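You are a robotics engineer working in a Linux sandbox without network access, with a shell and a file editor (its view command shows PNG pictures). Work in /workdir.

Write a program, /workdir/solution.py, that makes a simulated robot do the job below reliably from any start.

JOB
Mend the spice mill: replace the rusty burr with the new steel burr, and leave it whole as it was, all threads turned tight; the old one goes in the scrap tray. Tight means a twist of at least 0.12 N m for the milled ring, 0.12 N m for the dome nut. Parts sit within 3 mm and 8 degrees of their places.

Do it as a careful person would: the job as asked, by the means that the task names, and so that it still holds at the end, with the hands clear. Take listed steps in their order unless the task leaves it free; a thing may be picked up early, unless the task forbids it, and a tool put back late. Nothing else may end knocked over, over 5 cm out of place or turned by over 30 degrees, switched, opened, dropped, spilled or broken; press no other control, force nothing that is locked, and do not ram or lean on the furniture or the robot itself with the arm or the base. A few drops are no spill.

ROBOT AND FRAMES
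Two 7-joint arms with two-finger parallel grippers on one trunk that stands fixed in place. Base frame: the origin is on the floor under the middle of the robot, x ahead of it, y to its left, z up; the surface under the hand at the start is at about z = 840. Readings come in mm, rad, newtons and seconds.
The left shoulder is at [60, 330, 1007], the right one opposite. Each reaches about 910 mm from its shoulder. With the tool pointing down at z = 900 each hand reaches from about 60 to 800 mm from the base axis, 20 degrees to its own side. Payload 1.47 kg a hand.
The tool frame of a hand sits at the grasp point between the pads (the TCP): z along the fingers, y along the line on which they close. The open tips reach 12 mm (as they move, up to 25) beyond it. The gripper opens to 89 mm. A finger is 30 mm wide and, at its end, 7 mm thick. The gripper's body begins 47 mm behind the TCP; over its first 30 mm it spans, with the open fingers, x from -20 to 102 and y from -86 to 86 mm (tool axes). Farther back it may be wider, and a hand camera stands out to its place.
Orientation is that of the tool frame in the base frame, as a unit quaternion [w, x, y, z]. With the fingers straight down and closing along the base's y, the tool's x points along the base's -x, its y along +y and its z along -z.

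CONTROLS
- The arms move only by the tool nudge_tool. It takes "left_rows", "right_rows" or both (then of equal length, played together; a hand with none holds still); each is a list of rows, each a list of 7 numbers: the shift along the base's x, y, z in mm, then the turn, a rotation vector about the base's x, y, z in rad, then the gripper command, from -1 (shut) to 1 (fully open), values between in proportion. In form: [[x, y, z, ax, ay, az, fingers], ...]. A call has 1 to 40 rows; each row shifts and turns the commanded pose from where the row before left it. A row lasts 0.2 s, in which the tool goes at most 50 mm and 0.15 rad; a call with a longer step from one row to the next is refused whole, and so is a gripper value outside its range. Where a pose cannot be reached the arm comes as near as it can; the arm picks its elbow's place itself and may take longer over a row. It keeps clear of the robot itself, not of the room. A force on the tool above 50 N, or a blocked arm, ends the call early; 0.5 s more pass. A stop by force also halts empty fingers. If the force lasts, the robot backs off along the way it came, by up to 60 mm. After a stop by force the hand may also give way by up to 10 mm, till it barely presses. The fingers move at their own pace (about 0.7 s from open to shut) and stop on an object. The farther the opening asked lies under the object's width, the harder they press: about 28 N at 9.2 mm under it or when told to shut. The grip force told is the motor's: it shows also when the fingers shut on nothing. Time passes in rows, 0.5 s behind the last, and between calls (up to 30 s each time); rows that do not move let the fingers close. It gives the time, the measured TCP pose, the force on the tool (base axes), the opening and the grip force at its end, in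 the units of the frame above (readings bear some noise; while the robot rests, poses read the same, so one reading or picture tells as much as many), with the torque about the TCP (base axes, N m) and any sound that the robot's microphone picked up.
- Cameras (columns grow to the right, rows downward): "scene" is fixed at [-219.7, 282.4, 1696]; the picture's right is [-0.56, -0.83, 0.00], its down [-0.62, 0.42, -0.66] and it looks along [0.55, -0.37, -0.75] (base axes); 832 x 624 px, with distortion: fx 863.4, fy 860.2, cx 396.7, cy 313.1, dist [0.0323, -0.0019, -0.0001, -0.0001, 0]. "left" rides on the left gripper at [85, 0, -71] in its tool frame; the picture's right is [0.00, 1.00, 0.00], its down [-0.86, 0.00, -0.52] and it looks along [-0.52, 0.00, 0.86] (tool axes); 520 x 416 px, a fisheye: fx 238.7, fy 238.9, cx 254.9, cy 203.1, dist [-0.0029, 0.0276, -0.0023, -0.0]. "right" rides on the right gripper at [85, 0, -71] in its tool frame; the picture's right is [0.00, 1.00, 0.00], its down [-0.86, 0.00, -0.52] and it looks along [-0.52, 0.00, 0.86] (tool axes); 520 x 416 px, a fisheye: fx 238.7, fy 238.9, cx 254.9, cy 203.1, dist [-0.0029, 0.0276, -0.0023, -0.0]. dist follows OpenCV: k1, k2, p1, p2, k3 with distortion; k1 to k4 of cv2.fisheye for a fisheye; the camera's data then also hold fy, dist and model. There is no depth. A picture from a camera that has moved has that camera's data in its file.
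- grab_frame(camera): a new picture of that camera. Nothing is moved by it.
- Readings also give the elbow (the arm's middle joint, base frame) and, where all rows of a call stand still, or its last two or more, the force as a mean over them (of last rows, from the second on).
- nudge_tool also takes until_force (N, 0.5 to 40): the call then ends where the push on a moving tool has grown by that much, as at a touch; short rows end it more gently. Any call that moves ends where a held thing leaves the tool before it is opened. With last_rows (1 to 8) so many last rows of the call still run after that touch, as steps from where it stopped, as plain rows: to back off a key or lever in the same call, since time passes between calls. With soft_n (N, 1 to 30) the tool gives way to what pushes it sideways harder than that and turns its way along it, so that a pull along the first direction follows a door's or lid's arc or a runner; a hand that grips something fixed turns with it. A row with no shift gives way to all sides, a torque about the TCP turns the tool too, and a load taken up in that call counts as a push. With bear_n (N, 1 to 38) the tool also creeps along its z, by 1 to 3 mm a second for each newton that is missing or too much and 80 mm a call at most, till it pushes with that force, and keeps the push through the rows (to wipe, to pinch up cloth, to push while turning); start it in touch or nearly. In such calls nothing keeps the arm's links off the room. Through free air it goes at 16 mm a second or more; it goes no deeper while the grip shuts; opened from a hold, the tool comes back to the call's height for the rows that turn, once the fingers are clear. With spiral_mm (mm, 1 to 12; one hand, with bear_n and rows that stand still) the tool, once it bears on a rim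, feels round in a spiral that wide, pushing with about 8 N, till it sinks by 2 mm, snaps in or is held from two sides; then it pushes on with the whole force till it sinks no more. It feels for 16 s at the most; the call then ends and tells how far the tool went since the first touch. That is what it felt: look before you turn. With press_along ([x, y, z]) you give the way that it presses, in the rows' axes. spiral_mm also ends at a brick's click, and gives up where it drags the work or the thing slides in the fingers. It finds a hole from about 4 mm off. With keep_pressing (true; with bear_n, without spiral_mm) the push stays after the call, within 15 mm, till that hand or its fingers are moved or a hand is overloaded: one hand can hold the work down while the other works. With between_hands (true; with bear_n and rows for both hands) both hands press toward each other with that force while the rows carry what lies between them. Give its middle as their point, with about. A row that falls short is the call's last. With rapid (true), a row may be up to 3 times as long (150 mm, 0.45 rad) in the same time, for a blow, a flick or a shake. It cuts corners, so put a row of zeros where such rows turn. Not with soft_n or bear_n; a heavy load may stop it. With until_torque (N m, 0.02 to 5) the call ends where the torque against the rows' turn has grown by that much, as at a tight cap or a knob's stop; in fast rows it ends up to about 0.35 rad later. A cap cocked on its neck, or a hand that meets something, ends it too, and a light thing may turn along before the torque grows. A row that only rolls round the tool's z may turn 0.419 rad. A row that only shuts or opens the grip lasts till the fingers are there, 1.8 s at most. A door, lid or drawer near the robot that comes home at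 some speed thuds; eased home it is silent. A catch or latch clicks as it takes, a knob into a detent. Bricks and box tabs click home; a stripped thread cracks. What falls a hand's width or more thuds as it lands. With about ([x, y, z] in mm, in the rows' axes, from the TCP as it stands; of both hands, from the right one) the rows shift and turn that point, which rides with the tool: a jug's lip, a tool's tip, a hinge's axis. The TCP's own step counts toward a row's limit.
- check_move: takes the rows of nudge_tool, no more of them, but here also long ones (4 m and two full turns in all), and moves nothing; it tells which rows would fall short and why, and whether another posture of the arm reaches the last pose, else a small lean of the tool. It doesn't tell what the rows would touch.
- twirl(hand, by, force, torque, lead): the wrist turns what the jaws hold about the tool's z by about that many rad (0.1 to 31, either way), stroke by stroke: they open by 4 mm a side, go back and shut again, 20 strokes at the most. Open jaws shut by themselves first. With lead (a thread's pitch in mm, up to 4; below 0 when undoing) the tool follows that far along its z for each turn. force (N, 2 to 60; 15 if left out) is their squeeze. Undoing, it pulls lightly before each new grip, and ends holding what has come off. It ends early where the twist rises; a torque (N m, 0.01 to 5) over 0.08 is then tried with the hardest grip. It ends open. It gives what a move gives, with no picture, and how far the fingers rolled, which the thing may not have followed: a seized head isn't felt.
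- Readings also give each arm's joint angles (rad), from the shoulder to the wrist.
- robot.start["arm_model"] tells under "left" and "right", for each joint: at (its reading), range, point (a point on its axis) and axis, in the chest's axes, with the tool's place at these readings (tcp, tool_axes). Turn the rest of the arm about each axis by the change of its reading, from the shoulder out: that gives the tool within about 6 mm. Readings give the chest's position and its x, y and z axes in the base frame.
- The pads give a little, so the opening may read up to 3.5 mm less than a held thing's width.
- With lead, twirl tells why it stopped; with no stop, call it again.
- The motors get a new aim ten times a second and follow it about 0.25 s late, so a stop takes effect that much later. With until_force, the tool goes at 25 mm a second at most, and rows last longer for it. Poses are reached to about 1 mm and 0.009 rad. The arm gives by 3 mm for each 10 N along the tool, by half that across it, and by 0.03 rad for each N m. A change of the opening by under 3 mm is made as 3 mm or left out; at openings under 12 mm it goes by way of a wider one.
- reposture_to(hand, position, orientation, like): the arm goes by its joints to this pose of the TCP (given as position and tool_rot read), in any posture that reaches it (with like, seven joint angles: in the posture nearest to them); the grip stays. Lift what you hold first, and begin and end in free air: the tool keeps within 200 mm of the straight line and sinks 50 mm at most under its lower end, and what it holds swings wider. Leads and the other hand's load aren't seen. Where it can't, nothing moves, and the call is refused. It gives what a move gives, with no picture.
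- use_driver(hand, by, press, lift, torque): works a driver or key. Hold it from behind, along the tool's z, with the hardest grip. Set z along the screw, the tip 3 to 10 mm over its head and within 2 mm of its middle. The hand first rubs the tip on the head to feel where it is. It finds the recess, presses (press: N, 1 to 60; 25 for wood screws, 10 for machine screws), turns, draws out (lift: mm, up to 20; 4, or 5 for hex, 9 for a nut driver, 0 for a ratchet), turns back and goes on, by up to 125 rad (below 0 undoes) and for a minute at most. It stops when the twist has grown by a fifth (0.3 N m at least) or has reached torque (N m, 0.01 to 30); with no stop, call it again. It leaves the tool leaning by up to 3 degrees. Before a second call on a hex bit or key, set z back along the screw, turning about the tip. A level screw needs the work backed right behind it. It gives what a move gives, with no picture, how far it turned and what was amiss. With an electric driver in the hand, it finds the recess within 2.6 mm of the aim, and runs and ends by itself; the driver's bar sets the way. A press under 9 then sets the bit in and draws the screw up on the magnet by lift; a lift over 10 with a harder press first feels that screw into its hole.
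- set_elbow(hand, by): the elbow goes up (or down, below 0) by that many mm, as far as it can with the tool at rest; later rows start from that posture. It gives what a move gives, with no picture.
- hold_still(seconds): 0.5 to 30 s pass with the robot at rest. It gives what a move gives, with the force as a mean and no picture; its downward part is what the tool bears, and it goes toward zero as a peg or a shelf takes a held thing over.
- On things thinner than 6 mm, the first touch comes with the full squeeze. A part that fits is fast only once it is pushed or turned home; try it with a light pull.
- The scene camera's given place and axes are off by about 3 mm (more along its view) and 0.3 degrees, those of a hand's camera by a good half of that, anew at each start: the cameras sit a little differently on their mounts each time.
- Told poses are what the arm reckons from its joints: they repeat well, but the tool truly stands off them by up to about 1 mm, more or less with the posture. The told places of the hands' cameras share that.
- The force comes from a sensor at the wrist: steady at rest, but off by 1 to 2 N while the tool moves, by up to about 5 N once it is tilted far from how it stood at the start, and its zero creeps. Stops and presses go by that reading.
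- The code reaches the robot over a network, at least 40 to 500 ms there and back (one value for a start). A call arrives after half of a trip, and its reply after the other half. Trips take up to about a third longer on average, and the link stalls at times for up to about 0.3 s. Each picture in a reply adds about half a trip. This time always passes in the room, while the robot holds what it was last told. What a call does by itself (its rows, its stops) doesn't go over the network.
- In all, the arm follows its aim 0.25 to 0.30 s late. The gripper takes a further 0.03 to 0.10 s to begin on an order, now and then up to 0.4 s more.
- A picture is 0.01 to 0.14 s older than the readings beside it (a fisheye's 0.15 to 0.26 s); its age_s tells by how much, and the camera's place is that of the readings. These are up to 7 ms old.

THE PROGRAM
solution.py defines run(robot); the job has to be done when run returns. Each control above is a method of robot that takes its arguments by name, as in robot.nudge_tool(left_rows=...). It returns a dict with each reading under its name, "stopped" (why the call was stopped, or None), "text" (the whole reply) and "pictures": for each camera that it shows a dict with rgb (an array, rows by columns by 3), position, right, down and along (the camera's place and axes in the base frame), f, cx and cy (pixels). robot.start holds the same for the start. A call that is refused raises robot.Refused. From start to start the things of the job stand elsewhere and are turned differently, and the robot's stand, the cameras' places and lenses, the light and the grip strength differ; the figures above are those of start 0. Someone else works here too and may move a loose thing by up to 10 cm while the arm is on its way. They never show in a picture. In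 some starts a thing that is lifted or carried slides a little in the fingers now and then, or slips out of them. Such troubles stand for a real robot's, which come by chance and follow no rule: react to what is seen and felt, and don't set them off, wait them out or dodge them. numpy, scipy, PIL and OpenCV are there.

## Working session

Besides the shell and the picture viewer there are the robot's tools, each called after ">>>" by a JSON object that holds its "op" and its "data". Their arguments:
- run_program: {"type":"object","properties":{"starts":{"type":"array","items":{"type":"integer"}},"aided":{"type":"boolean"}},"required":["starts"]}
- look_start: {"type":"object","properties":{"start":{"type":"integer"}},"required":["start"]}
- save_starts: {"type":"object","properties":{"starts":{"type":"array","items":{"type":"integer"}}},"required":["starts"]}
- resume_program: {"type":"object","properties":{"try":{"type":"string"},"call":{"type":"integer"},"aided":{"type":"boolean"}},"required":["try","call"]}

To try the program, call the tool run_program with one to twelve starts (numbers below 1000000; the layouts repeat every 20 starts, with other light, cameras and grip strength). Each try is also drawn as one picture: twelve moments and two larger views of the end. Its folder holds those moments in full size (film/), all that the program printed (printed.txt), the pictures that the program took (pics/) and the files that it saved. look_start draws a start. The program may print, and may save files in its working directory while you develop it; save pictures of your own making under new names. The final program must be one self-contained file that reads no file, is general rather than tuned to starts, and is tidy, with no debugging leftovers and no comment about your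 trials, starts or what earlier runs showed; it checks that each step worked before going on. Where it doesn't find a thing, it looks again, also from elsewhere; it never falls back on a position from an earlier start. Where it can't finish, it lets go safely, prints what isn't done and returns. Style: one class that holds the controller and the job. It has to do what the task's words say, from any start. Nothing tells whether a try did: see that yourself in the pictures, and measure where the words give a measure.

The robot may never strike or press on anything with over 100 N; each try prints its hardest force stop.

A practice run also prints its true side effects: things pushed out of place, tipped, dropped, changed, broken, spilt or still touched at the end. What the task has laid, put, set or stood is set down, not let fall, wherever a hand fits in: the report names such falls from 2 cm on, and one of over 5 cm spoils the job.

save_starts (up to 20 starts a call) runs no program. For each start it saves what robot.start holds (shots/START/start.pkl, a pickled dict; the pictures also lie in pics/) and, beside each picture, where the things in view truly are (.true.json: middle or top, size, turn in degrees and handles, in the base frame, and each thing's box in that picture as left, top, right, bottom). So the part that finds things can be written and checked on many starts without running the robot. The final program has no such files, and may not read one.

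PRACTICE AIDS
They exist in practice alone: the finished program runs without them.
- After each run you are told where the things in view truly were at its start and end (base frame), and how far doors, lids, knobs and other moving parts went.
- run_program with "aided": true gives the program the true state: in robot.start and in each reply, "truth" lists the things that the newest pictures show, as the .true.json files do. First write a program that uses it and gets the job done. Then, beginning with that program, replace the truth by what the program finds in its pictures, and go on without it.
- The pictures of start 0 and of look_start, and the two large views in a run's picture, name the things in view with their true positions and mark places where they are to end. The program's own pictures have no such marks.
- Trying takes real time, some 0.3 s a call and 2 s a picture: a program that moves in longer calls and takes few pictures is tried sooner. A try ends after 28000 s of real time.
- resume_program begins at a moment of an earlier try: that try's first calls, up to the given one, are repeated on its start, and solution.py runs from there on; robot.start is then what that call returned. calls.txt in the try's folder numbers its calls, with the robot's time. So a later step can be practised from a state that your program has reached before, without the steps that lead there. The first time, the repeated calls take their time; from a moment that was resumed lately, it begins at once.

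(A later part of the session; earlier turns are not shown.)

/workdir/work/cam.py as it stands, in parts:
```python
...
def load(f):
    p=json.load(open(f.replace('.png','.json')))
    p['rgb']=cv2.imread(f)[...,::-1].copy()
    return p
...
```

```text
truly, at the end (base frame, mm): new steel burr middle [401.0, 200.0, 854.0], turned 18.0 degrees; brass spacer middle [420.0, -130.0, 950.0], turned -90.0 degrees; mill hopper middle [420.0, -130.0, 943.0], turned -90.0 degrees; mill crank middle [420.0, -162.0, 1002.0], turned -90.0 degrees; milled ring middle [420.0, -130.0, 981.0], turned -90.0 degrees; dome nut middle [420.0, -130.0, 1007.0], turned -90.0 degrees; rusty burr middle [420.0, -130.0, 924.0], turned -90.0 degrees; scrap top [470.0, 40.0, 844.0], turned -90.0 degrees; scrap tray middle [470.0, 40.0, 851.0], turned -90.0 degrees; orange half middle [650.0, 285.0, 871.0], turned 90.0 degrees; fruit board middle [650.0, 330.0, 847.0], turned 94.0 degrees; orange half middle [650.0, 375.0, 871.0], turned 90.0 degrees; spice mill leaflet middle [366.0, -410.0, 840.0], turned -90.0 degrees; walnut middle [680.0, 54.0, 857.0], turned 86.0 degrees; spice mill base middle [420.0, -130.0, 923.0], turned -90.0 degrees; walnut middle [652.0, 2.0, 857.0], turned -166.0 degrees
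start 0.0 burr [306.0, 70.0, 854.0] 0 rel [  -3.5  -14.  -393.3] w 88.8 
r 2.2 burr [306.0, 70.0, 854.0] 0 rel [  -3.6  -14.2 -393.3] w 88.8 
over 4.0 burr [306.0, 70.0, 854.0] 0 rel [ 2.000e-01  4.000e-01 -2.063e+02] w 36.0 
near 5.8 burr [306.0, 70.0, 854.0] 0 rel [  0.3  -0.4 -66. ] w 36.0 
shut 9.7 burr [306.0, 71.0, 855.0] 0 rel [  0.4   0.6 -29.3] w 18.0 
up 11.6 burr [307.0, 70.0, 1050.0] 0 rel [  0.    0.  -30.1] w 18.0 
carried 13.7 burr [421.0, 250.0, 1051.0] 0 rel [  0.1   0.  -29.2] w 18.0 
down 15.7 burr [341.0, 200.0, 866.0] 0 rel [  0.6   0.6 -29.4] w 18.0 
set 19.2 burr [342.0, 199.0, 854.0] 0 rel [  0.9  -0.4 -30.1] w 36.0 
over 22.1 burr [342.0, 199.0, 854.0] 0 rel [   0.4   -0.8 -206.1] w 36.0 
near 23.8 burr [342.0, 199.0, 854.0] 0 rel [  0.6  -0.1 -65.7] w 36.0 
shut 27.8 burr [341.0, 200.0, 855.0] 0 rel [ -0.2   0.5 -29.6] w 18.0 
up 29.6 burr [342.0, 199.0, 1050.0] 0 rel [ -0.1   0.3 -29.7] w 18.0 
carried 31.0 burr [420.0, 250.0, 1051.0] 0 rel [ -0.3   0.3 -29.4] w 18.0 
down 33.0 burr [370.0, 200.0, 865.0] 0 rel [  0.5  -0.1 -29.6] w 18.0 
set 36.4 burr [370.0, 200.0, 854.0] 0 rel [  0.1   0.3 -30.2] w 36.0 
over 39.3 burr [370.0, 200.0, 854.0] 0 rel [  -0.3   -0.3 -206.2] w 36.0 
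near 40.9 burr [370.0, 200.0, 854.0] 0 rel [ -0.1  -0.4 -66. ] w 36.0 
shut 44.9 burr [370.0, 200.0, 855.0] 0 rel [  0.1  -0.3 -29.7] w 18.0 
up 46.7 burr [370.0, 200.0, 1050.0] 0 rel [  0.4   0.1 -30.3] w 18.0 
carried 47.9 burr [421.0, 250.0, 1051.0] 0 rel [  0.    0.1 -29.4] w 18.0 
down 49.8 burr [400.0, 199.0, 865.0] 0 rel [  0.1  -0.3 -30.2] w 18.0 
set 53.3 burr [401.0, 200.0, 854.0] 0 rel [  0.7   0.7 -30.5] w 36.0

start 10: the program ran to its end; ended at 54 s after 31 calls; force stops 0; side effects: none; picture: runs/012_start10/film.png
truly, at the start (base frame, mm): new steel burr middle [331.0, 52.0, 854.0], turned 102.0 degrees; brass spacer middle [420.0, -80.0, 950.0], turned -90.0 degrees; mill hopper middle [420.0, -80.0, 943.0], turned -90.0 degrees; mill crank middle [420.0, -112.0, 1002.0], turned -90.0 degrees; milled ring middle [420.0, -80.0, 981.0], turned -90.0 degrees; dome nut middle [420.0, -80.0, 1007.0], turned -90.0 degrees; rusty burr middle [420.0, -80.0, 924.0], turned -90.0 degrees; scrap top [470.0, 90.0, 844.0], turned -90.0 degrees; spice mill base middle [420.0, -80.0, 923.0], turned -90.0 degrees; scrap tray middle [470.0, 90.0, 851.0], turned -90.0 degrees; spice mill leaflet middle [370.0, -375.0, 840.0], turned -90.0 degrees
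truly, at the end (base frame, mm): new steel burr middle [402.0, 249.0, 854.0], turned 156.0 degrees; brass spacer middle [420.0, -80.0, 950.0], turned -90.0 degrees; mill hopper middle [420.0, -80.0, 943.0], turned -90.0 degrees; mill crank middle [420.0, -112.0, 1002.0], turned -90.0 degrees; milled ring middle [420.0, -80.0, 981.0], turned -90.0 degrees; dome nut middle [420.0, -80.0, 1007.0], turned -90.0 degrees; rusty burr middle [420.0, -80.0, 924.0], turned -90.0 degrees; scrap top [470.0, 90.0, 844.0], turned -90.0 degrees; scrap tray middle [470.0, 90.0, 851.0], turned -90.0 degrees; orange half middle [650.0, 335.0, 871.0], turned 90.0 degrees; fruit board middle [650.0, 380.0, 847.0], turned 94.0 degrees; orange half middle [650.0, 425.0, 871.0], turned 90.0 degrees; spice mill leaflet middle [370.0, -375.0, 840.0], turned -90.0 degrees; walnut middle [680.0, 104.0, 857.0], turned 86.0 degrees; spice mill base middle [420.0, -80.0, 923.0], turned -90.0 degrees; walnut middle [652.0, 52.0, 857.0], turned -166.0 degrees
start 0.0 burr [331.0, 52.0, 854.0] 0 rel [ -41.   -69.7 -378.6] w 88.8 
r 3.0 burr [331.0, 52.0, 854.0] 0 rel [ -41.   -69.7 -378.6] w 88.8 
over 4.7 burr [331.0, 52.0, 854.0] 0 rel [ 2.000e-01  3.000e-01 -2.064e+02] w 36.4 
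near 6.2 burr [331.0, 52.0, 854.0] 0 rel [  0.8  -0.8 -66.5] w 36.4 
shut 9.8 burr [331.0, 52.0, 855.0] 0 rel [  0.2   0.  -29.8] w 17.6 
up 11.7 burr [329.0, 60.0, 858.0] 14 rel [  -2.5    7.7 -223. ] w 4.8 stopped in row 5 (left hand): the held thing left the tool; the commanded pose is now the measured one
carried 13.7 burr [331.0, 67.0, 854.0] 0 rel [ -88.7 -233.3 -226.3] w 4.8 
down 15.6 burr [331.0, 67.0, 854.0] 0 rel [  -8.2 -183.4  -41.6] w 4.8 
set 18.9 burr [331.0, 67.0, 854.0] 0 rel [  -8.7 -183.2  -21. ] w 35.6 
over 22.1 burr [331.0, 67.0, 854.0] 0 rel [-3.00e-01  2.00e-01 -2.06e+02] w 35.6 
near 23.6 burr [331.0, 67.0, 854.0] 0 rel [  0.   -0.4 -66.5] w 35.6 
shut 27.1 burr [331.0, 68.0, 855.0] 0 rel [  0.2   0.6 -29.8] w 17.9 
up 28.8 burr [331.0, 67.0, 1049.0] 0 rel [  0.2   0.2 -30.9] w 17.9 
carried 31.6 burr [420.0, 300.0, 1050.0] 0 rel [ -0.5   0.5 -30.2] w 17.9 
down 33.4 burr [370.0, 249.0, 865.0] 0 rel [ -0.1   0.1 -31. ] w 17.9 
set 37.3 burr [371.0, 249.0, 854.0] 0 rel [  0.8  -0.7 -30.7] w 36.0 
over 39.8 burr [371.0, 249.0, 854.0] 0 rel [   0.4   -1.5 -205.6] w 36.0 
near 41.3 burr [371.0, 249.0, 854.0] 0 rel [  0.4  -1.6 -65.1] w 36.0 
shut 44.8 burr [371.0, 251.0, 855.0] 0 rel [  0.8   0.4 -29.1] w 17.9 
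up 46.4 burr [371.0, 249.0, 1051.0] 0 rel [  0.    0.3 -29.2] w 17.9 
carried 47.5 burr [422.0, 300.0, 1051.0] 0 rel [  0.8   0.  -29.1] w 17.9 
down 49.1 burr [401.0, 250.0, 866.0] 0 rel [  0.4   0.3 -29.4] w 17.9 
set 52.2 burr [402.0, 249.0, 854.0] 0 rel [  1.4  -1.1 -29.8] w 36.0

start 11: the program ran to its end; ended at 54 s after 31 calls; force stops 0; side effects: none; picture: runs/012_start11/film.png
truly, at the start (base frame, mm): new steel burr middle [310.0, 32.0, 854.0], turned -99.0 degrees; brass spacer middle [370.0, -80.0, 950.0], turned -90.0 degrees; mill hopper middle [370.0, -80.0, 943.0], turned -90.0 degrees; mill crank middle [370.0, -112.0, 1002.0], turned -90.0 degrees; milled ring middle [370.0, -80.0, 981.0], turned -90.0 degrees; dome nut middle [370.0, -80.0, 1007.0], turned -90.0 degrees; rusty burr middle [370.0, -80.0, 924.0], turned -90.0 degrees; scrap top [420.0, 90.0, 844.0], turned -90.0 degrees; spice mill base middle [370.0, -80.0, 923.0], turned -90.0 degrees; scrap tray middle [420.0, 90.0, 851.0], turned -90.0 degrees; spice mill leaflet middle [319.0, -372.0, 840.0], turned -92.0 degrees; walnut middle [602.0, 52.0, 857.0], turned -166.0 degrees; walnut middle [630.0, 104.0, 857.0], turned 86.0 degrees; nut bowl middle [630.0, 70.0, 859.0], turned 90.0 degrees; walnut middle [645.0, 62.0, 859.0], turned -31.0 degrees; orange half middle [600.0, 335.0, 871.0], turned 90.0 degrees
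truly, at the end (base frame, mm): new steel burr middle [351.0, 250.0, 854.0], turned -100.0 degrees; brass spacer middle [370.0, -80.0, 950.0], turned -90.0 degrees; mill hopper middle [370.0, -80.0, 943.0], turned -90.0 degrees; mill crank middle [370.0, -112.0, 1002.0], turned -90.0 degrees; milled ring middle [370.0, -80.0, 981.0], turned -90.0 degrees; dome nut middle [370.0, -80.0, 1007.0], turned -90.0 degrees; rusty burr middle [370.0, -80.0, 924.0], turned -90.0 degrees; scrap top [420.0, 90.0, 844.0], turned -90.0 degrees; scrap tray middle [420.0, 90.0, 851.0], turned -90.0 degrees; orange half middle [600.0, 335.0, 871.0], turned 90.0 degrees; fruit board middle [600.0, 380.0, 847.0], turned 94.0 degrees; orange half middle [600.0, 425.0, 871.0], turned 90.0 degrees; spice mill leaflet middle [319.0, -372.0, 840.0], turned -92.0 degrees; walnut middle [630.0, 104.0, 857.0], turned 86.0 degrees; spice mill base middle [370.0, -80.0, 923.0], turned -90.0 degrees; walnut middle [602.0, 52.0, 857.0], turned -166.0 degrees
start 0.0 burr [310.0, 32.0, 854.0] 0 rel [ -73.2  -51.4 -312.8] w 88.9 
r 3.1 burr [310.0, 32.0, 854.0] 0 rel [ -73.2  -51.4 -312.8] w 88.9 
over 4.7 burr [310.0, 32.0, 854.0] 0 rel [   0.8    0.  -205.6] w 36.1 
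near 6.3 burr [310.0, 32.0, 854.0] 0 rel [  0.1  -0.1 -65.6] w 36.1 
shut 10.1 burr [310.0, 32.0, 855.0] 0 rel [  0.6   0.4 -29.4] w 17.5 
up 11.9 burr [310.0, 33.0, 1050.0] 0 rel [  0.6   0.5 -29.8] w 17.5 
carried 14.1 burr [371.0, 301.0, 1050.0] 0 rel [  0.3   0.4 -30.1] w 17.5 
down 16.1 burr [291.0, 251.0, 865.0] 0 rel [  0.3   1.3 -30.2] w 17.5 
set 19.5 burr [292.0, 250.0, 854.0] 0 rel [  1.1  -0.6 -30.2] w 36.1 
over 22.3 burr [292.0, 250.0, 854.0] 0 rel [ 1.00e-01 -1.00e-01 -2.06e+02] w 36.1 
near 23.9 burr [292.0, 250.0, 854.0] 0 rel [  0.9  -0.8 -65.8] w 36.1 
shut 27.7 burr [292.0, 251.0, 855.0] 0 rel [  1.5   0.9 -29.4] w 17.5 
up 29.5 burr [294.0, 251.0, 1049.0] 0 rel [  1.1   0.6 -30.5] w 17.5 
carried 30.9 burr [372.0, 302.0, 1050.0] 0 rel [  0.9   1.1 -30.6] w 17.5 
down 32.6 burr [321.0, 251.0, 865.0] 0 rel [  0.9   0.7 -30. ] w 17.5 
set 35.9 burr [322.0, 251.0, 854.0] 0 rel [  1.3   0.7 -30.4] w 36.1 
over 38.9 burr [322.0, 251.0, 854.0] 0 rel [ 0.00e+00  2.00e-01 -2.06e+02] w 36.1 
near 40.5 burr [322.0, 251.0, 854.0] 0 rel [ -0.2  -0.4 -66. ] w 36.1 
shut 44.3 burr [322.0, 252.0, 855.0] 0 rel [  0.2   0.9 -29.5] w 17.5 
up 46.1 burr [322.0, 251.0, 1050.0] 0 rel [  0.4   0.3 -30.1] w 17.5 
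carried 47.3 burr [370.0, 300.0, 1051.0] 0 rel [ -0.3   0.  -29.6] w 17.5 
down 49.0 burr [350.0, 250.0, 865.0] 0 rel [  0.1   0.7 -30.3] w 17.5 
set 52.3 burr [351.0, 250.0, 854.0] 0 rel [  0.8   0.6 -30.3] w 36.1
```

```bash
cd /workdir; ls; ls work runs; cat work/base.py; cat work/cam.py; cat work/mont.py; cat work/short.sh
```

```text
pics
runs
shots
solution.py
start0
work
runs:
002_start13
003_start13
004_start13
005_start13
006_start13
007_start13
008_start13
009_start13
010_start13
011_start13
012_start0
012_start1
012_start10
012_start11
012_start2
012_start3
012_start4
012_start5
012_start6
012_start7
012_start8
012_start9

work:
base.py
cam.py
m0.png
m1.png
m2.png
m3.png
m4.png
mont.py
o.png
o1.png
o2.png
short.sh
import numpy as np, cv2, math
from scipy.spatial.transform import Rotation as Rot

def down(yaw, lean=0.0):
    """Tool pointing down, turned by yaw (deg) about the vertical; lean (deg) about tool y."""
    return Rot.from_euler('z', yaw, degrees=True) * Rot.from_quat([0, 1, 0, 0]) * Rot.from_euler('y', lean, degrees=True)

class Dev:
    def __init__(s, robot):
        s.r = robot; s.last = dict(robot.start); s.T = {}
        s.cmd = {}; s.g = {}
        s.note(robot.start)
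        for h in ('left', 'right'):
            s.sync(h); s.g[h] = 1.0 if s.last[h+'_width'] > 80 else -1.0
    def note(s, rep, tag=None):
        s.last.update(rep)
        for t in rep.get('truth', []) or []:
            s.T[t['name']] = t
        if tag: print('##', tag, '|', s.brief(rep))
        return rep
    def brief(s, rep):
        keep = [l for l in rep['text'].split('\n') if not any(k in l for k in ('elbow', 'chest', 'joint'))]
        return ' ; '.join(keep)
    def pos(s, h): return np.array(s.last[h + '_position'], float)
    def rot(s, h):
        w, x, y, z = s.last[h + '_tool_rot']; return Rot.from_quat([x, y, z, w])
    def sync(s, h): s.cmd[h] = (s.pos(h), s.rot(h))
    def go(s, h, p=None, R=None, g=None, step=40, turn=0.14, tag=None, hold=0, **kw):
        p0, R0 = s.cmd[h]
        p = p0 if p is None else np.array(p, float); R = R0 if R is None else R
        if g is not None: s.g[h] = g
        rv = (R * R0.inv()).as_rotvec(); d = p - p0
        n = max(1, int(math.ceil(max(np.linalg.norm(d) / step, np.linalg.norm(rv) / turn))))
        rows = [list(d / n) + list(rv / n) + [s.g[h]]] * n + [[0] * 6 + [s.g[h]]] * hold
        rows = [[float(v) for v in r] for r in rows]
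        while rows:
            rep = s.r.nudge_tool(**{h + '_rows': rows[:40]}, **kw); rows = rows[40:]
            s.note(rep, tag)
            if rep['stopped']: break
        s.cmd[h] = (p, R)
        if rep['stopped'] or kw: s.sync(h)
        return rep
    def pic(s, c): return s.note(s.r.grab_frame(camera=c))['pictures'][c]
    def only(s, h): s.h = h
    def brief(s, rep):
        o = 'right' if getattr(s, 'h', 'left') == 'left' else 'left'
        keep = [l.replace('left_', '').replace('right_', '') for l in rep['text'].split('\n') if not any(k in l for k in ('elbow', 'chest', 'joint angles', 'joints allow')) and not l.startswith(o + '_')]
        return ' ; '.join(keep).replace('the force on the tool changed by as much as was asked; the commanded pose now lies on the row', 'FORCE').replace("'s line, as far along as the tool got", '') + ' q7 %.2f' % s.last[getattr(s, 'h', 'left') + '_joint angles'][6]
    def show(s, *names):
        for n in names:
            t = s.T[n]; print('   T', n, t['centre'], t['yaw'], t['tilt'], t['foot_top_z'])
    def call(s, name, tag=None, **kw):
        rep = s.note(getattr(s.r, name)(**kw), tag or name)
        for h in ('left', 'right'):
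            if kw.get('hand') == h: s.sync(h); s.g[h] = G(s.last[h + '_width'])
        return rep
    def rows(s, h, rows, tag=None, **kw):
        rows = [[float(v) for v in r] for r in rows]
        rep = s.note(s.r.nudge_tool(**{h + '_rows': rows}, **kw), tag)
        p, R = s.cmd[h]
        for r in rows: p = p + r[:3]; R = Rot.from_rotvec(r[3:6]) * R
        s.cmd[h] = (p, R); s.g[h] = rows[-1][6]
        if rep['stopped']: s.sync(h)
        return rep
    def q7(s, h): return s.last[h + '_joint angles'][6]
    def settle(s, h, p, n=4, tol=0.25):
        p = np.array(p, float)
        for i in range(n):
            e = p - s.pos(h); print('    settle', e.round(2))
            if np.abs(e).max() < tol: break
            s.go(h, s.cmd[h][0] + e)
def G(w): return float(np.clip(w / 88.8 * 2 - 1, -1, 1))
def tip(w): return 12 + math.sqrt(55 ** 2 - (w / 2 - 8.9) ** 2) - 42.04
import numpy as np, cv2, pickle, json
def project(p, P):
    P=np.asarray(P,float); d=P-np.asarray(p['position'])
    x=d@np.asarray(p['right']); y=d@np.asarray(p['down']); z=d@np.asarray(p['along'])
    k=p['dist']
    if p['model']=='fisheye':
        r=np.hypot(x,y); th=np.arctan2(r,z); t2=th*th
        td=th*(1+t2*(k[0]+t2*(k[1]+t2*(k[2]+t2*k[3]))))
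        s=td/np.maximum(r,1e-9); u=x*s; v=y*s
    else:
        a=x/z;b=y/z;r2=a*a+b*b; s=1+r2*(k[0]+r2*(k[1]+r2*k[4]))
        u=a*s+2*k[2]*a*b+k[3]*(r2+2*a*a); v=b*s+k[2]*(r2+2*b*b)+2*k[3]*a*b
    return np.stack([p['cx']+p['f']*u,p['cy']+p['fy']*v],-1)
def ortho(p,x0,x1,y0,y1,z,s=2):
    # picture up = +x, left = +y
    xs=np.arange(x1,x0,-1/s); ys=np.arange(y1,y0,-1/s)
    X,Y=np.meshgrid(xs,ys,indexing='ij')
    uv=project(p,np.stack([X,Y,np.full_like(X,z)],-1)).astype(np.float32)
    return cv2.remap(p['rgb'],uv[...,0],uv[...,1],cv2.INTER_CUBIC)
def load(f):
    p=json.load(open(f.replace('.png','.json')))
    p['rgb']=cv2.imread(f)[...,::-1].copy()
    return p
def save(f,im): cv2.imwrite(f,np.ascontiguousarray(im[...,::-1]) if im.ndim==3 else im)
def plane(p,o,u,v,ur,vr,s=8,grid=10,gamma=0.7):
    # picture right = u, up = v
    us=np.arange(ur[0],ur[1],1/s); vs=np.arange(vr[1],vr[0],-1/s)
    V,U=np.meshgrid(vs,us,indexing='ij')
    P=np.array(o,float)+U[...,None]*np.array(u,float)+V[...,None]*np.array(v,float)
    uv=project(p,P).astype(np.float32)
    im=cv2.remap(p['rgb'],uv[...,0],uv[...,1],cv2.INTER_CUBIC)
    im=(255*(im/255.)**gamma).astype(np.uint8)
    if grid:
        for a in range(int(np.ceil(ur[0]/grid))*grid,int(ur[1]),grid):
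            for b in range(int(np.ceil(vr[0]/grid))*grid,int(vr[1]),grid):
                cv2.drawMarker(im,(int((a-ur[0])*s),int((vr[1]-b)*s)),(0,255,255),cv2.MARKER_CROSS,6,1)
        for b in range(int(np.ceil(vr[0]/grid))*grid,int(vr[1]),grid):
            cv2.putText(im,str(b),(2,int((vr[1]-b)*s)+4),0,0.4,(255,255,0),1)
    return im
import sys,glob,cv2,numpy as np
# mont.py dir cols scale [crop x0,y0,x1,y1] names...
d=sys.argv[1]; cols=int(sys.argv[2]); sc=float(sys.argv[3]); crop=None; names=sys.argv[4:]
if names and ',' in names[0]: crop=[int(v) for v in names[0].split(',')]; names=names[1:]
fs=[f for n in names for f in sorted(glob.glob(f'{d}/{n}*.png'))]
ims=[]
for f in fs:
    im=cv2.imread(f)
    if crop: im=im[crop[1]:crop[3],crop[0]:crop[2]]
    im=cv2.resize(im,None,fx=sc,fy=sc,interpolation=cv2.INTER_CUBIC if sc>1 else cv2.INTER_AREA)
    if ims and im.shape!=ims[0].shape: im=cv2.resize(im,ims[0].shape[1::-1])
    cv2.putText(im,f.split('/')[-1][:-4],(4,16),0,0.55,(0,255,255),2); ims.append(im)
while len(ims)%cols: ims.append(ims[0]*0)
cv2.imwrite('/workdir/work/o.png',np.vstack([np.hstack(ims[i:i+cols]) for i in range(0,len(ims),cols)]))
sed -E 's/tool_rot: \[[^]]*\] ; //; s/ force: \[[^]]*\] ; mean/ mean/; s/position: //; s/clock: //; s/grasp_force/gf/' "$@"
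```

```bash
cd /workdir; cat solution.py; ls runs/010_start13 runs/010_start13/pics | head -80; cat shots/0/*true.json | head -120; ls shots/0
```

```text
import numpy as np, cv2, math
from scipy.spatial.transform import Rotation as Rot

def down(yaw, lean=0.0):
    """Tool pointing down, turned by yaw (deg) about the vertical; lean (deg) about tool y."""
    return Rot.from_euler('z', yaw, degrees=True) * Rot.from_quat([0, 1, 0, 0]) * Rot.from_euler('y', lean, degrees=True)

class Dev:
    def __init__(s, robot):
        s.r = robot; s.last = dict(robot.start); s.T = {}
        s.cmd = {}; s.g = {}
        s.note(robot.start)
        for h in ('left', 'right'):
            s.sync(h); s.g[h] = 1.0 if s.last[h+'_width'] > 80 else -1.0
    def note(s, rep, tag=None):
        s.last.update(rep)
        for t in rep.get('truth', []) or []:
            s.T[t['name']] = t
        if tag: print('##', tag, '|', s.brief(rep))
        return rep
    def brief(s, rep):
        keep = [l for l in rep['text'].split('\n') if not any(k in l for k in ('elbow', 'chest', 'joint'))]
        return ' ; '.join(keep)
    def pos(s, h): return np.array(s.last[h + '_position'], float)
    def rot(s, h):
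        w, x, y, z = s.last[h + '_tool_rot']; return Rot.from_quat([x, y, z, w])
    def sync(s, h): s.cmd[h] = (s.pos(h), s.rot(h))
    def go(s, h, p=None, R=None, g=None, step=40, turn=0.14, tag=None, hold=0, **kw):
        p0, R0 = s.cmd[h]
        p = p0 if p is None else np.array(p, float); R = R0 if R is None else R
        if g is not None: s.g[h] = g
        rv = (R * R0.inv()).as_rotvec(); d = p - p0
        n = max(1, int(math.ceil(max(np.linalg.norm(d) / step, np.linalg.norm(rv) / turn))))
        rows = [list(d / n) + list(rv / n) + [s.g[h]]] * n + [[0] * 6 + [s.g[h]]] * hold
        rows = [[float(v) for v in r] for r in rows]
        while rows:
            rep = s.r.nudge_tool(**{h + '_rows': rows[:40]}, **kw); rows = rows[40:]
            s.note(rep, tag)
            if rep['stopped']: break
        s.cmd[h] = (p, R)
        if rep['stopped'] or kw: s.sync(h)
        return rep
    def pic(s, c): return s.note(s.r.grab_frame(camera=c))['pictures'][c]
    def only(s, h): s.h = h
    def brief(s, rep):
        o = 'right' if getattr(s, 'h', 'left') == 'left' else 'left'
        keep = [l.replace('left_', '').replace('right_', '') for l in rep['text'].split('\n') if not any(k in l for k in ('elbow', 'chest', 'joint angles', 'joints allow')) and not l.startswith(o + '_')]
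        return ' ; '.join(keep).replace('the force on the tool changed by as much as was asked; the commanded pose now lies on the row', 'FORCE').replace("'s line, as far along as the tool got", '') + ' q7 %.2f' % s.last[getattr(s, 'h', 'left') + '_joint angles'][6]
    def show(s, *names):
        for n in names:
            t = s.T[n]; print('   T', n, t['centre'], t['yaw'], t['tilt'], t['foot_top_z'])
    def call(s, name, tag=None, **kw):
        rep = s.note(getattr(s.r, name)(**kw), tag or name)
        for h in ('left', 'right'):
            if kw.get('hand') == h: s.sync(h); s.g[h] = G(s.last[h + '_width'])
        return rep
    def rows(s, h, rows, tag=None, **kw):
        rows = [[float(v) for v in r] for r in rows]
        rep = s.note(s.r.nudge_tool(**{h + '_rows': rows}, **kw), tag)
        p, R = s.cmd[h]
        for r in rows: p = p + r[:3]; R = Rot.from_rotvec(r[3:6]) * R
        s.cmd[h] = (p, R); s.g[h] = rows[-1][6]
        if rep['stopped']: s.sync(h)
        return rep
    def q7(s, h): return s.last[h + '_joint angles'][6]
    def settle(s, h, p, n=4, tol=0.25):
        p = np.array(p, float)
        for i in range(n):
            e = p - s.pos(h); print('    settle', e.round(2))
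            if np.abs(e).max() < tol: break
            s.go(h, s.cmd[h][0] + e)
def G(w): return float(np.clip(w / 88.8 * 2 - 1, -1, 1))
def tip(w): return 12 + math.sqrt(55 ** 2 - (w / 2 - 8.9) ** 2) - 42.04
def run(robot):
    d = Dev(robot); h = 'left'
    seen = {}
    def ch(tag):
        for n, t in d.T.items():
            if 'centre' not in t or 'yaw' not in t: continue
            c = np.array(t['centre'])
            if n in ('walnut', 'orange half'): continue
            if n in seen and np.abs(seen[n] - c).max() > 2 and n != 'new steel burr': print('MOVED', tag, d.last['clock'], n, seen[n], c)
            seen[n] = c
        t = d.T['new steel burr']
        print(tag, d.last['clock'], 'burr', t['centre'], t['tilt'], 'rel', (np.array(t['centre']) - d.pos(h)).round(1), 'w', d.last['left_width'], d.last['stopped'] or '')
    ch('start')
    m = np.array(d.T['dome nut']['centre'])
    d.go('right', [330, -480, 1200]); ch('r')
    for k in range(3):
        b = np.array(d.T['new steel burr']['centre'])
        if d.T['new steel burr']['tilt'] > 10: break
        d.go(h, [b[0], b[1], 1060], down(0), g=G(36)); ch('over')
        b = np.array(d.T['new steel burr']['centre'])
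        d.go(h, [b[0], b[1], 920]); ch('near')
        b = np.array(d.T['new steel burr']['centre'])
        d.go(h, [b[0], b[1], 884.5], until_force=8); d.go(h, g=G(5), hold=1); ch('shut')
        d.go(h, [b[0], b[1], 1080]); ch('up')
        d.go(h, [m[0], m[1] + 380, 1080]); ch('carried')
        d.go(h, [m[0] - 80 + 30 * k, m[1] + 330, 895]); ch('down')
        d.go(h, d.cmd[h][0] - [0, 0, 20], step=3, until_force=4); d.go(h, g=G(36), hold=1); ch('set')
        d.go(h, d.cmd[h][0] + [0, 0, 180])
runs/010_start13:
calls.txt
film
film.png
pics
printed.txt
solution.py

runs/010_start13/pics:
219_left.json
219_left.png
221_left.json
221_left.png
231_left.json
231_left.png
233_left.json
233_left.png
236_left.json
236_left.png
244_left.json
244_left.png
246_left.json
246_left.png
249_left.json
249_left.png
253_left.json
253_left.png
256_left.json
256_left.png
259_left.json
259_left.png
263_left.json
263_left.png
266_left.json
266_left.png
269_left.json
269_left.png
280_left.json
280_left.png
pics
start.pklcat: 'shots/0/*true.json': No such file or directory
```

View /workdir/start0/pics/000_scene.png

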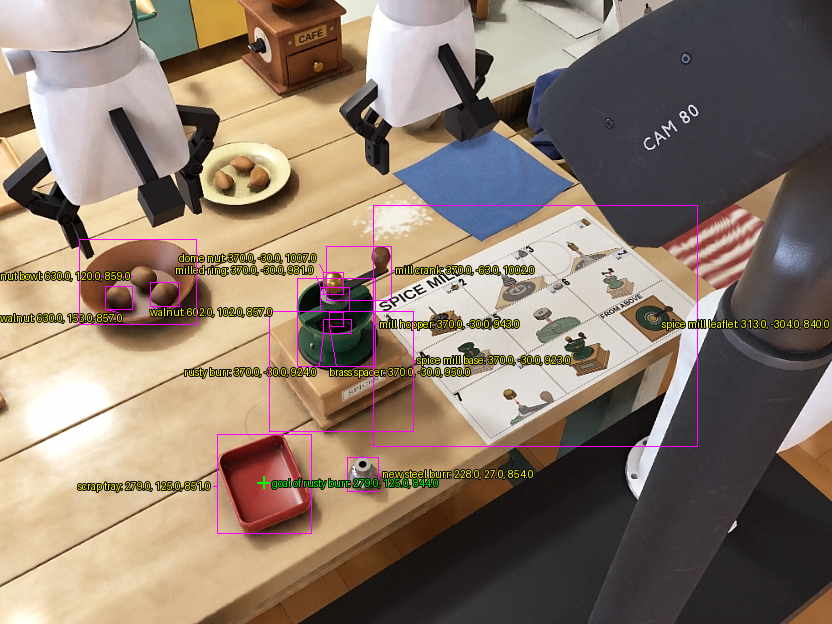

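```bash
cd /workdir; ls shots/0/pics; python3 -c "
import json
d=json.load(open('shots/0/pics/'+[f for f in __import__('os').listdir('shots/0/pics') if 'scene.true' in f][0]))
for t in (d if isinstance(d,list) else d.get('things',d)): print(t)
"; python3 - <<'E'
import cv2,numpy as np,glob
ims=[]
for s in range(20):
    f=glob.glob(f'/workdir/shots/{s}/pics/*left.png')[0]
    im=cv2.imread(f); im=cv2.resize(im,None,fx=0.75,fy=0.75,interpolation=cv2.INTER_AREA); cv2.putText(im,str(s),(4,16),0,0.6,(0,255,255),2); ims.append(im)
cv2.imwrite('/workdir/work/o.png',np.vstack([np.hstack(ims[i:i+5]) for i in range(0,20,5)]))
E
```

```text
000_left.json
000_left.png
000_left.true.json
000_right.json
000_right.png
000_right.true.json
000_scene.json
000_scene.png
000_scene.true.json
{'name': 'new steel burr', 'centre': [228.0, 27.0, 854.0], 'size': [34.0, 34.0, 29.0], 'yaw': -30.0, 'tilt': 0, 'foot_top_z': [840.0, 869.0], 'box': [347, 457, 378, 491]}
{'name': 'brass spacer', 'centre': [370.0, -30.0, 950.0], 'size': [16.0, 16.0, 22.0], 'yaw': -90.0, 'tilt': 0, 'foot_top_z': [939.0, 960.0], 'box': [329, 312, 343, 326]}
{'name': 'mill hopper', 'centre': [370.0, -30.0, 943.0], 'size': [88.0, 88.0, 66.0], 'yaw': -90.0, 'tilt': 0, 'foot_top_z': [910.0, 976.0], 'box': [297, 278, 375, 366]}
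{'name': 'mill crank', 'centre': [370.0, -63.0, 1002.0], 'size': [83.0, 22.0, 33.0], 'yaw': -90.0, 'tilt': 0, 'foot_top_z': [986.0, 1019.0], 'box': [326, 246, 391, 300]}
{'name': 'milled ring', 'centre': [370.0, -30.0, 981.0], 'size': [32.0, 32.0, 10.0], 'yaw': -90.0, 'tilt': 0, 'foot_top_z': [976.0, 986.0], 'box': [320, 287, 349, 311]}
{'name': 'dome nut', 'centre': [370.0, -30.0, 1007.0], 'size': [22.0, 22.0, 19.0], 'yaw': -90.0, 'tilt': 0, 'foot_top_z': [998.0, 1017.0], 'box': [323, 272, 343, 294]}
{'name': 'rusty burr', 'centre': [370.0, -30.0, 924.0], 'size': [34.0, 34.0, 29.0], 'yaw': -90.0, 'tilt': 0, 'foot_top_z': [910.0, 939.0], 'box': [323, 319, 351, 333]}
{'name': 'scrap', 'top': [279.0, 125.0, 844.0], 'size': [94.0, 74.0], 'yaw': -9.0}
{'name': 'spice mill base', 'centre': [370.0, -30.0, 923.0], 'size': [130.0, 130.0, 167.0], 'yaw': -90.0, 'tilt': 0, 'foot_top_z': [840.0, 1007.0], 'box': [269, 311, 413, 431]}
{'name': 'spice mill leaflet', 'centre': [313.0, -304.0, 840.0], 'size': [370.0, 264.0, 1.0], 'yaw': -91.0, 'tilt': 0, 'foot_top_z': [840.0, 841.0], 'box': [373, 205, 697, 446]}
{'name': 'scrap tray', 'centre': [279.0, 125.0, 851.0], 'size': [100.0, 80.0, 22.0], 'yaw': -9.0, 'tilt': 0, 'foot_top_z': [840.0, 862.0], 'box': [217, 434, 311, 533]}
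{'name': 'walnut', 'centre': [602.0, 102.0, 857.0], 'size': [32.0, 36.0, 30.0], 'yaw': -166.0, 'tilt': 46, 'foot_top_z': [832.0, 883.0], 'box': [150, 282, 179, 306]}
{'name': 'walnut', 'centre': [630.0, 153.0, 857.0], 'size': [32.0, 36.0, 30.0], 'yaw': 86.0, 'tilt': 44, 'foot_top_z': [834.0, 879.0], 'box': [105, 286, 132, 309]}
{'name': 'nut bowl', 'centre': [630.0, 120.0, 859.0], 'size': [150.0, 146.0, 38.0], 'yaw': 90.0, 'tilt': 0, 'foot_top_z': [840.0, 878.0], 'box': [79, 239, 196, 324]}
```

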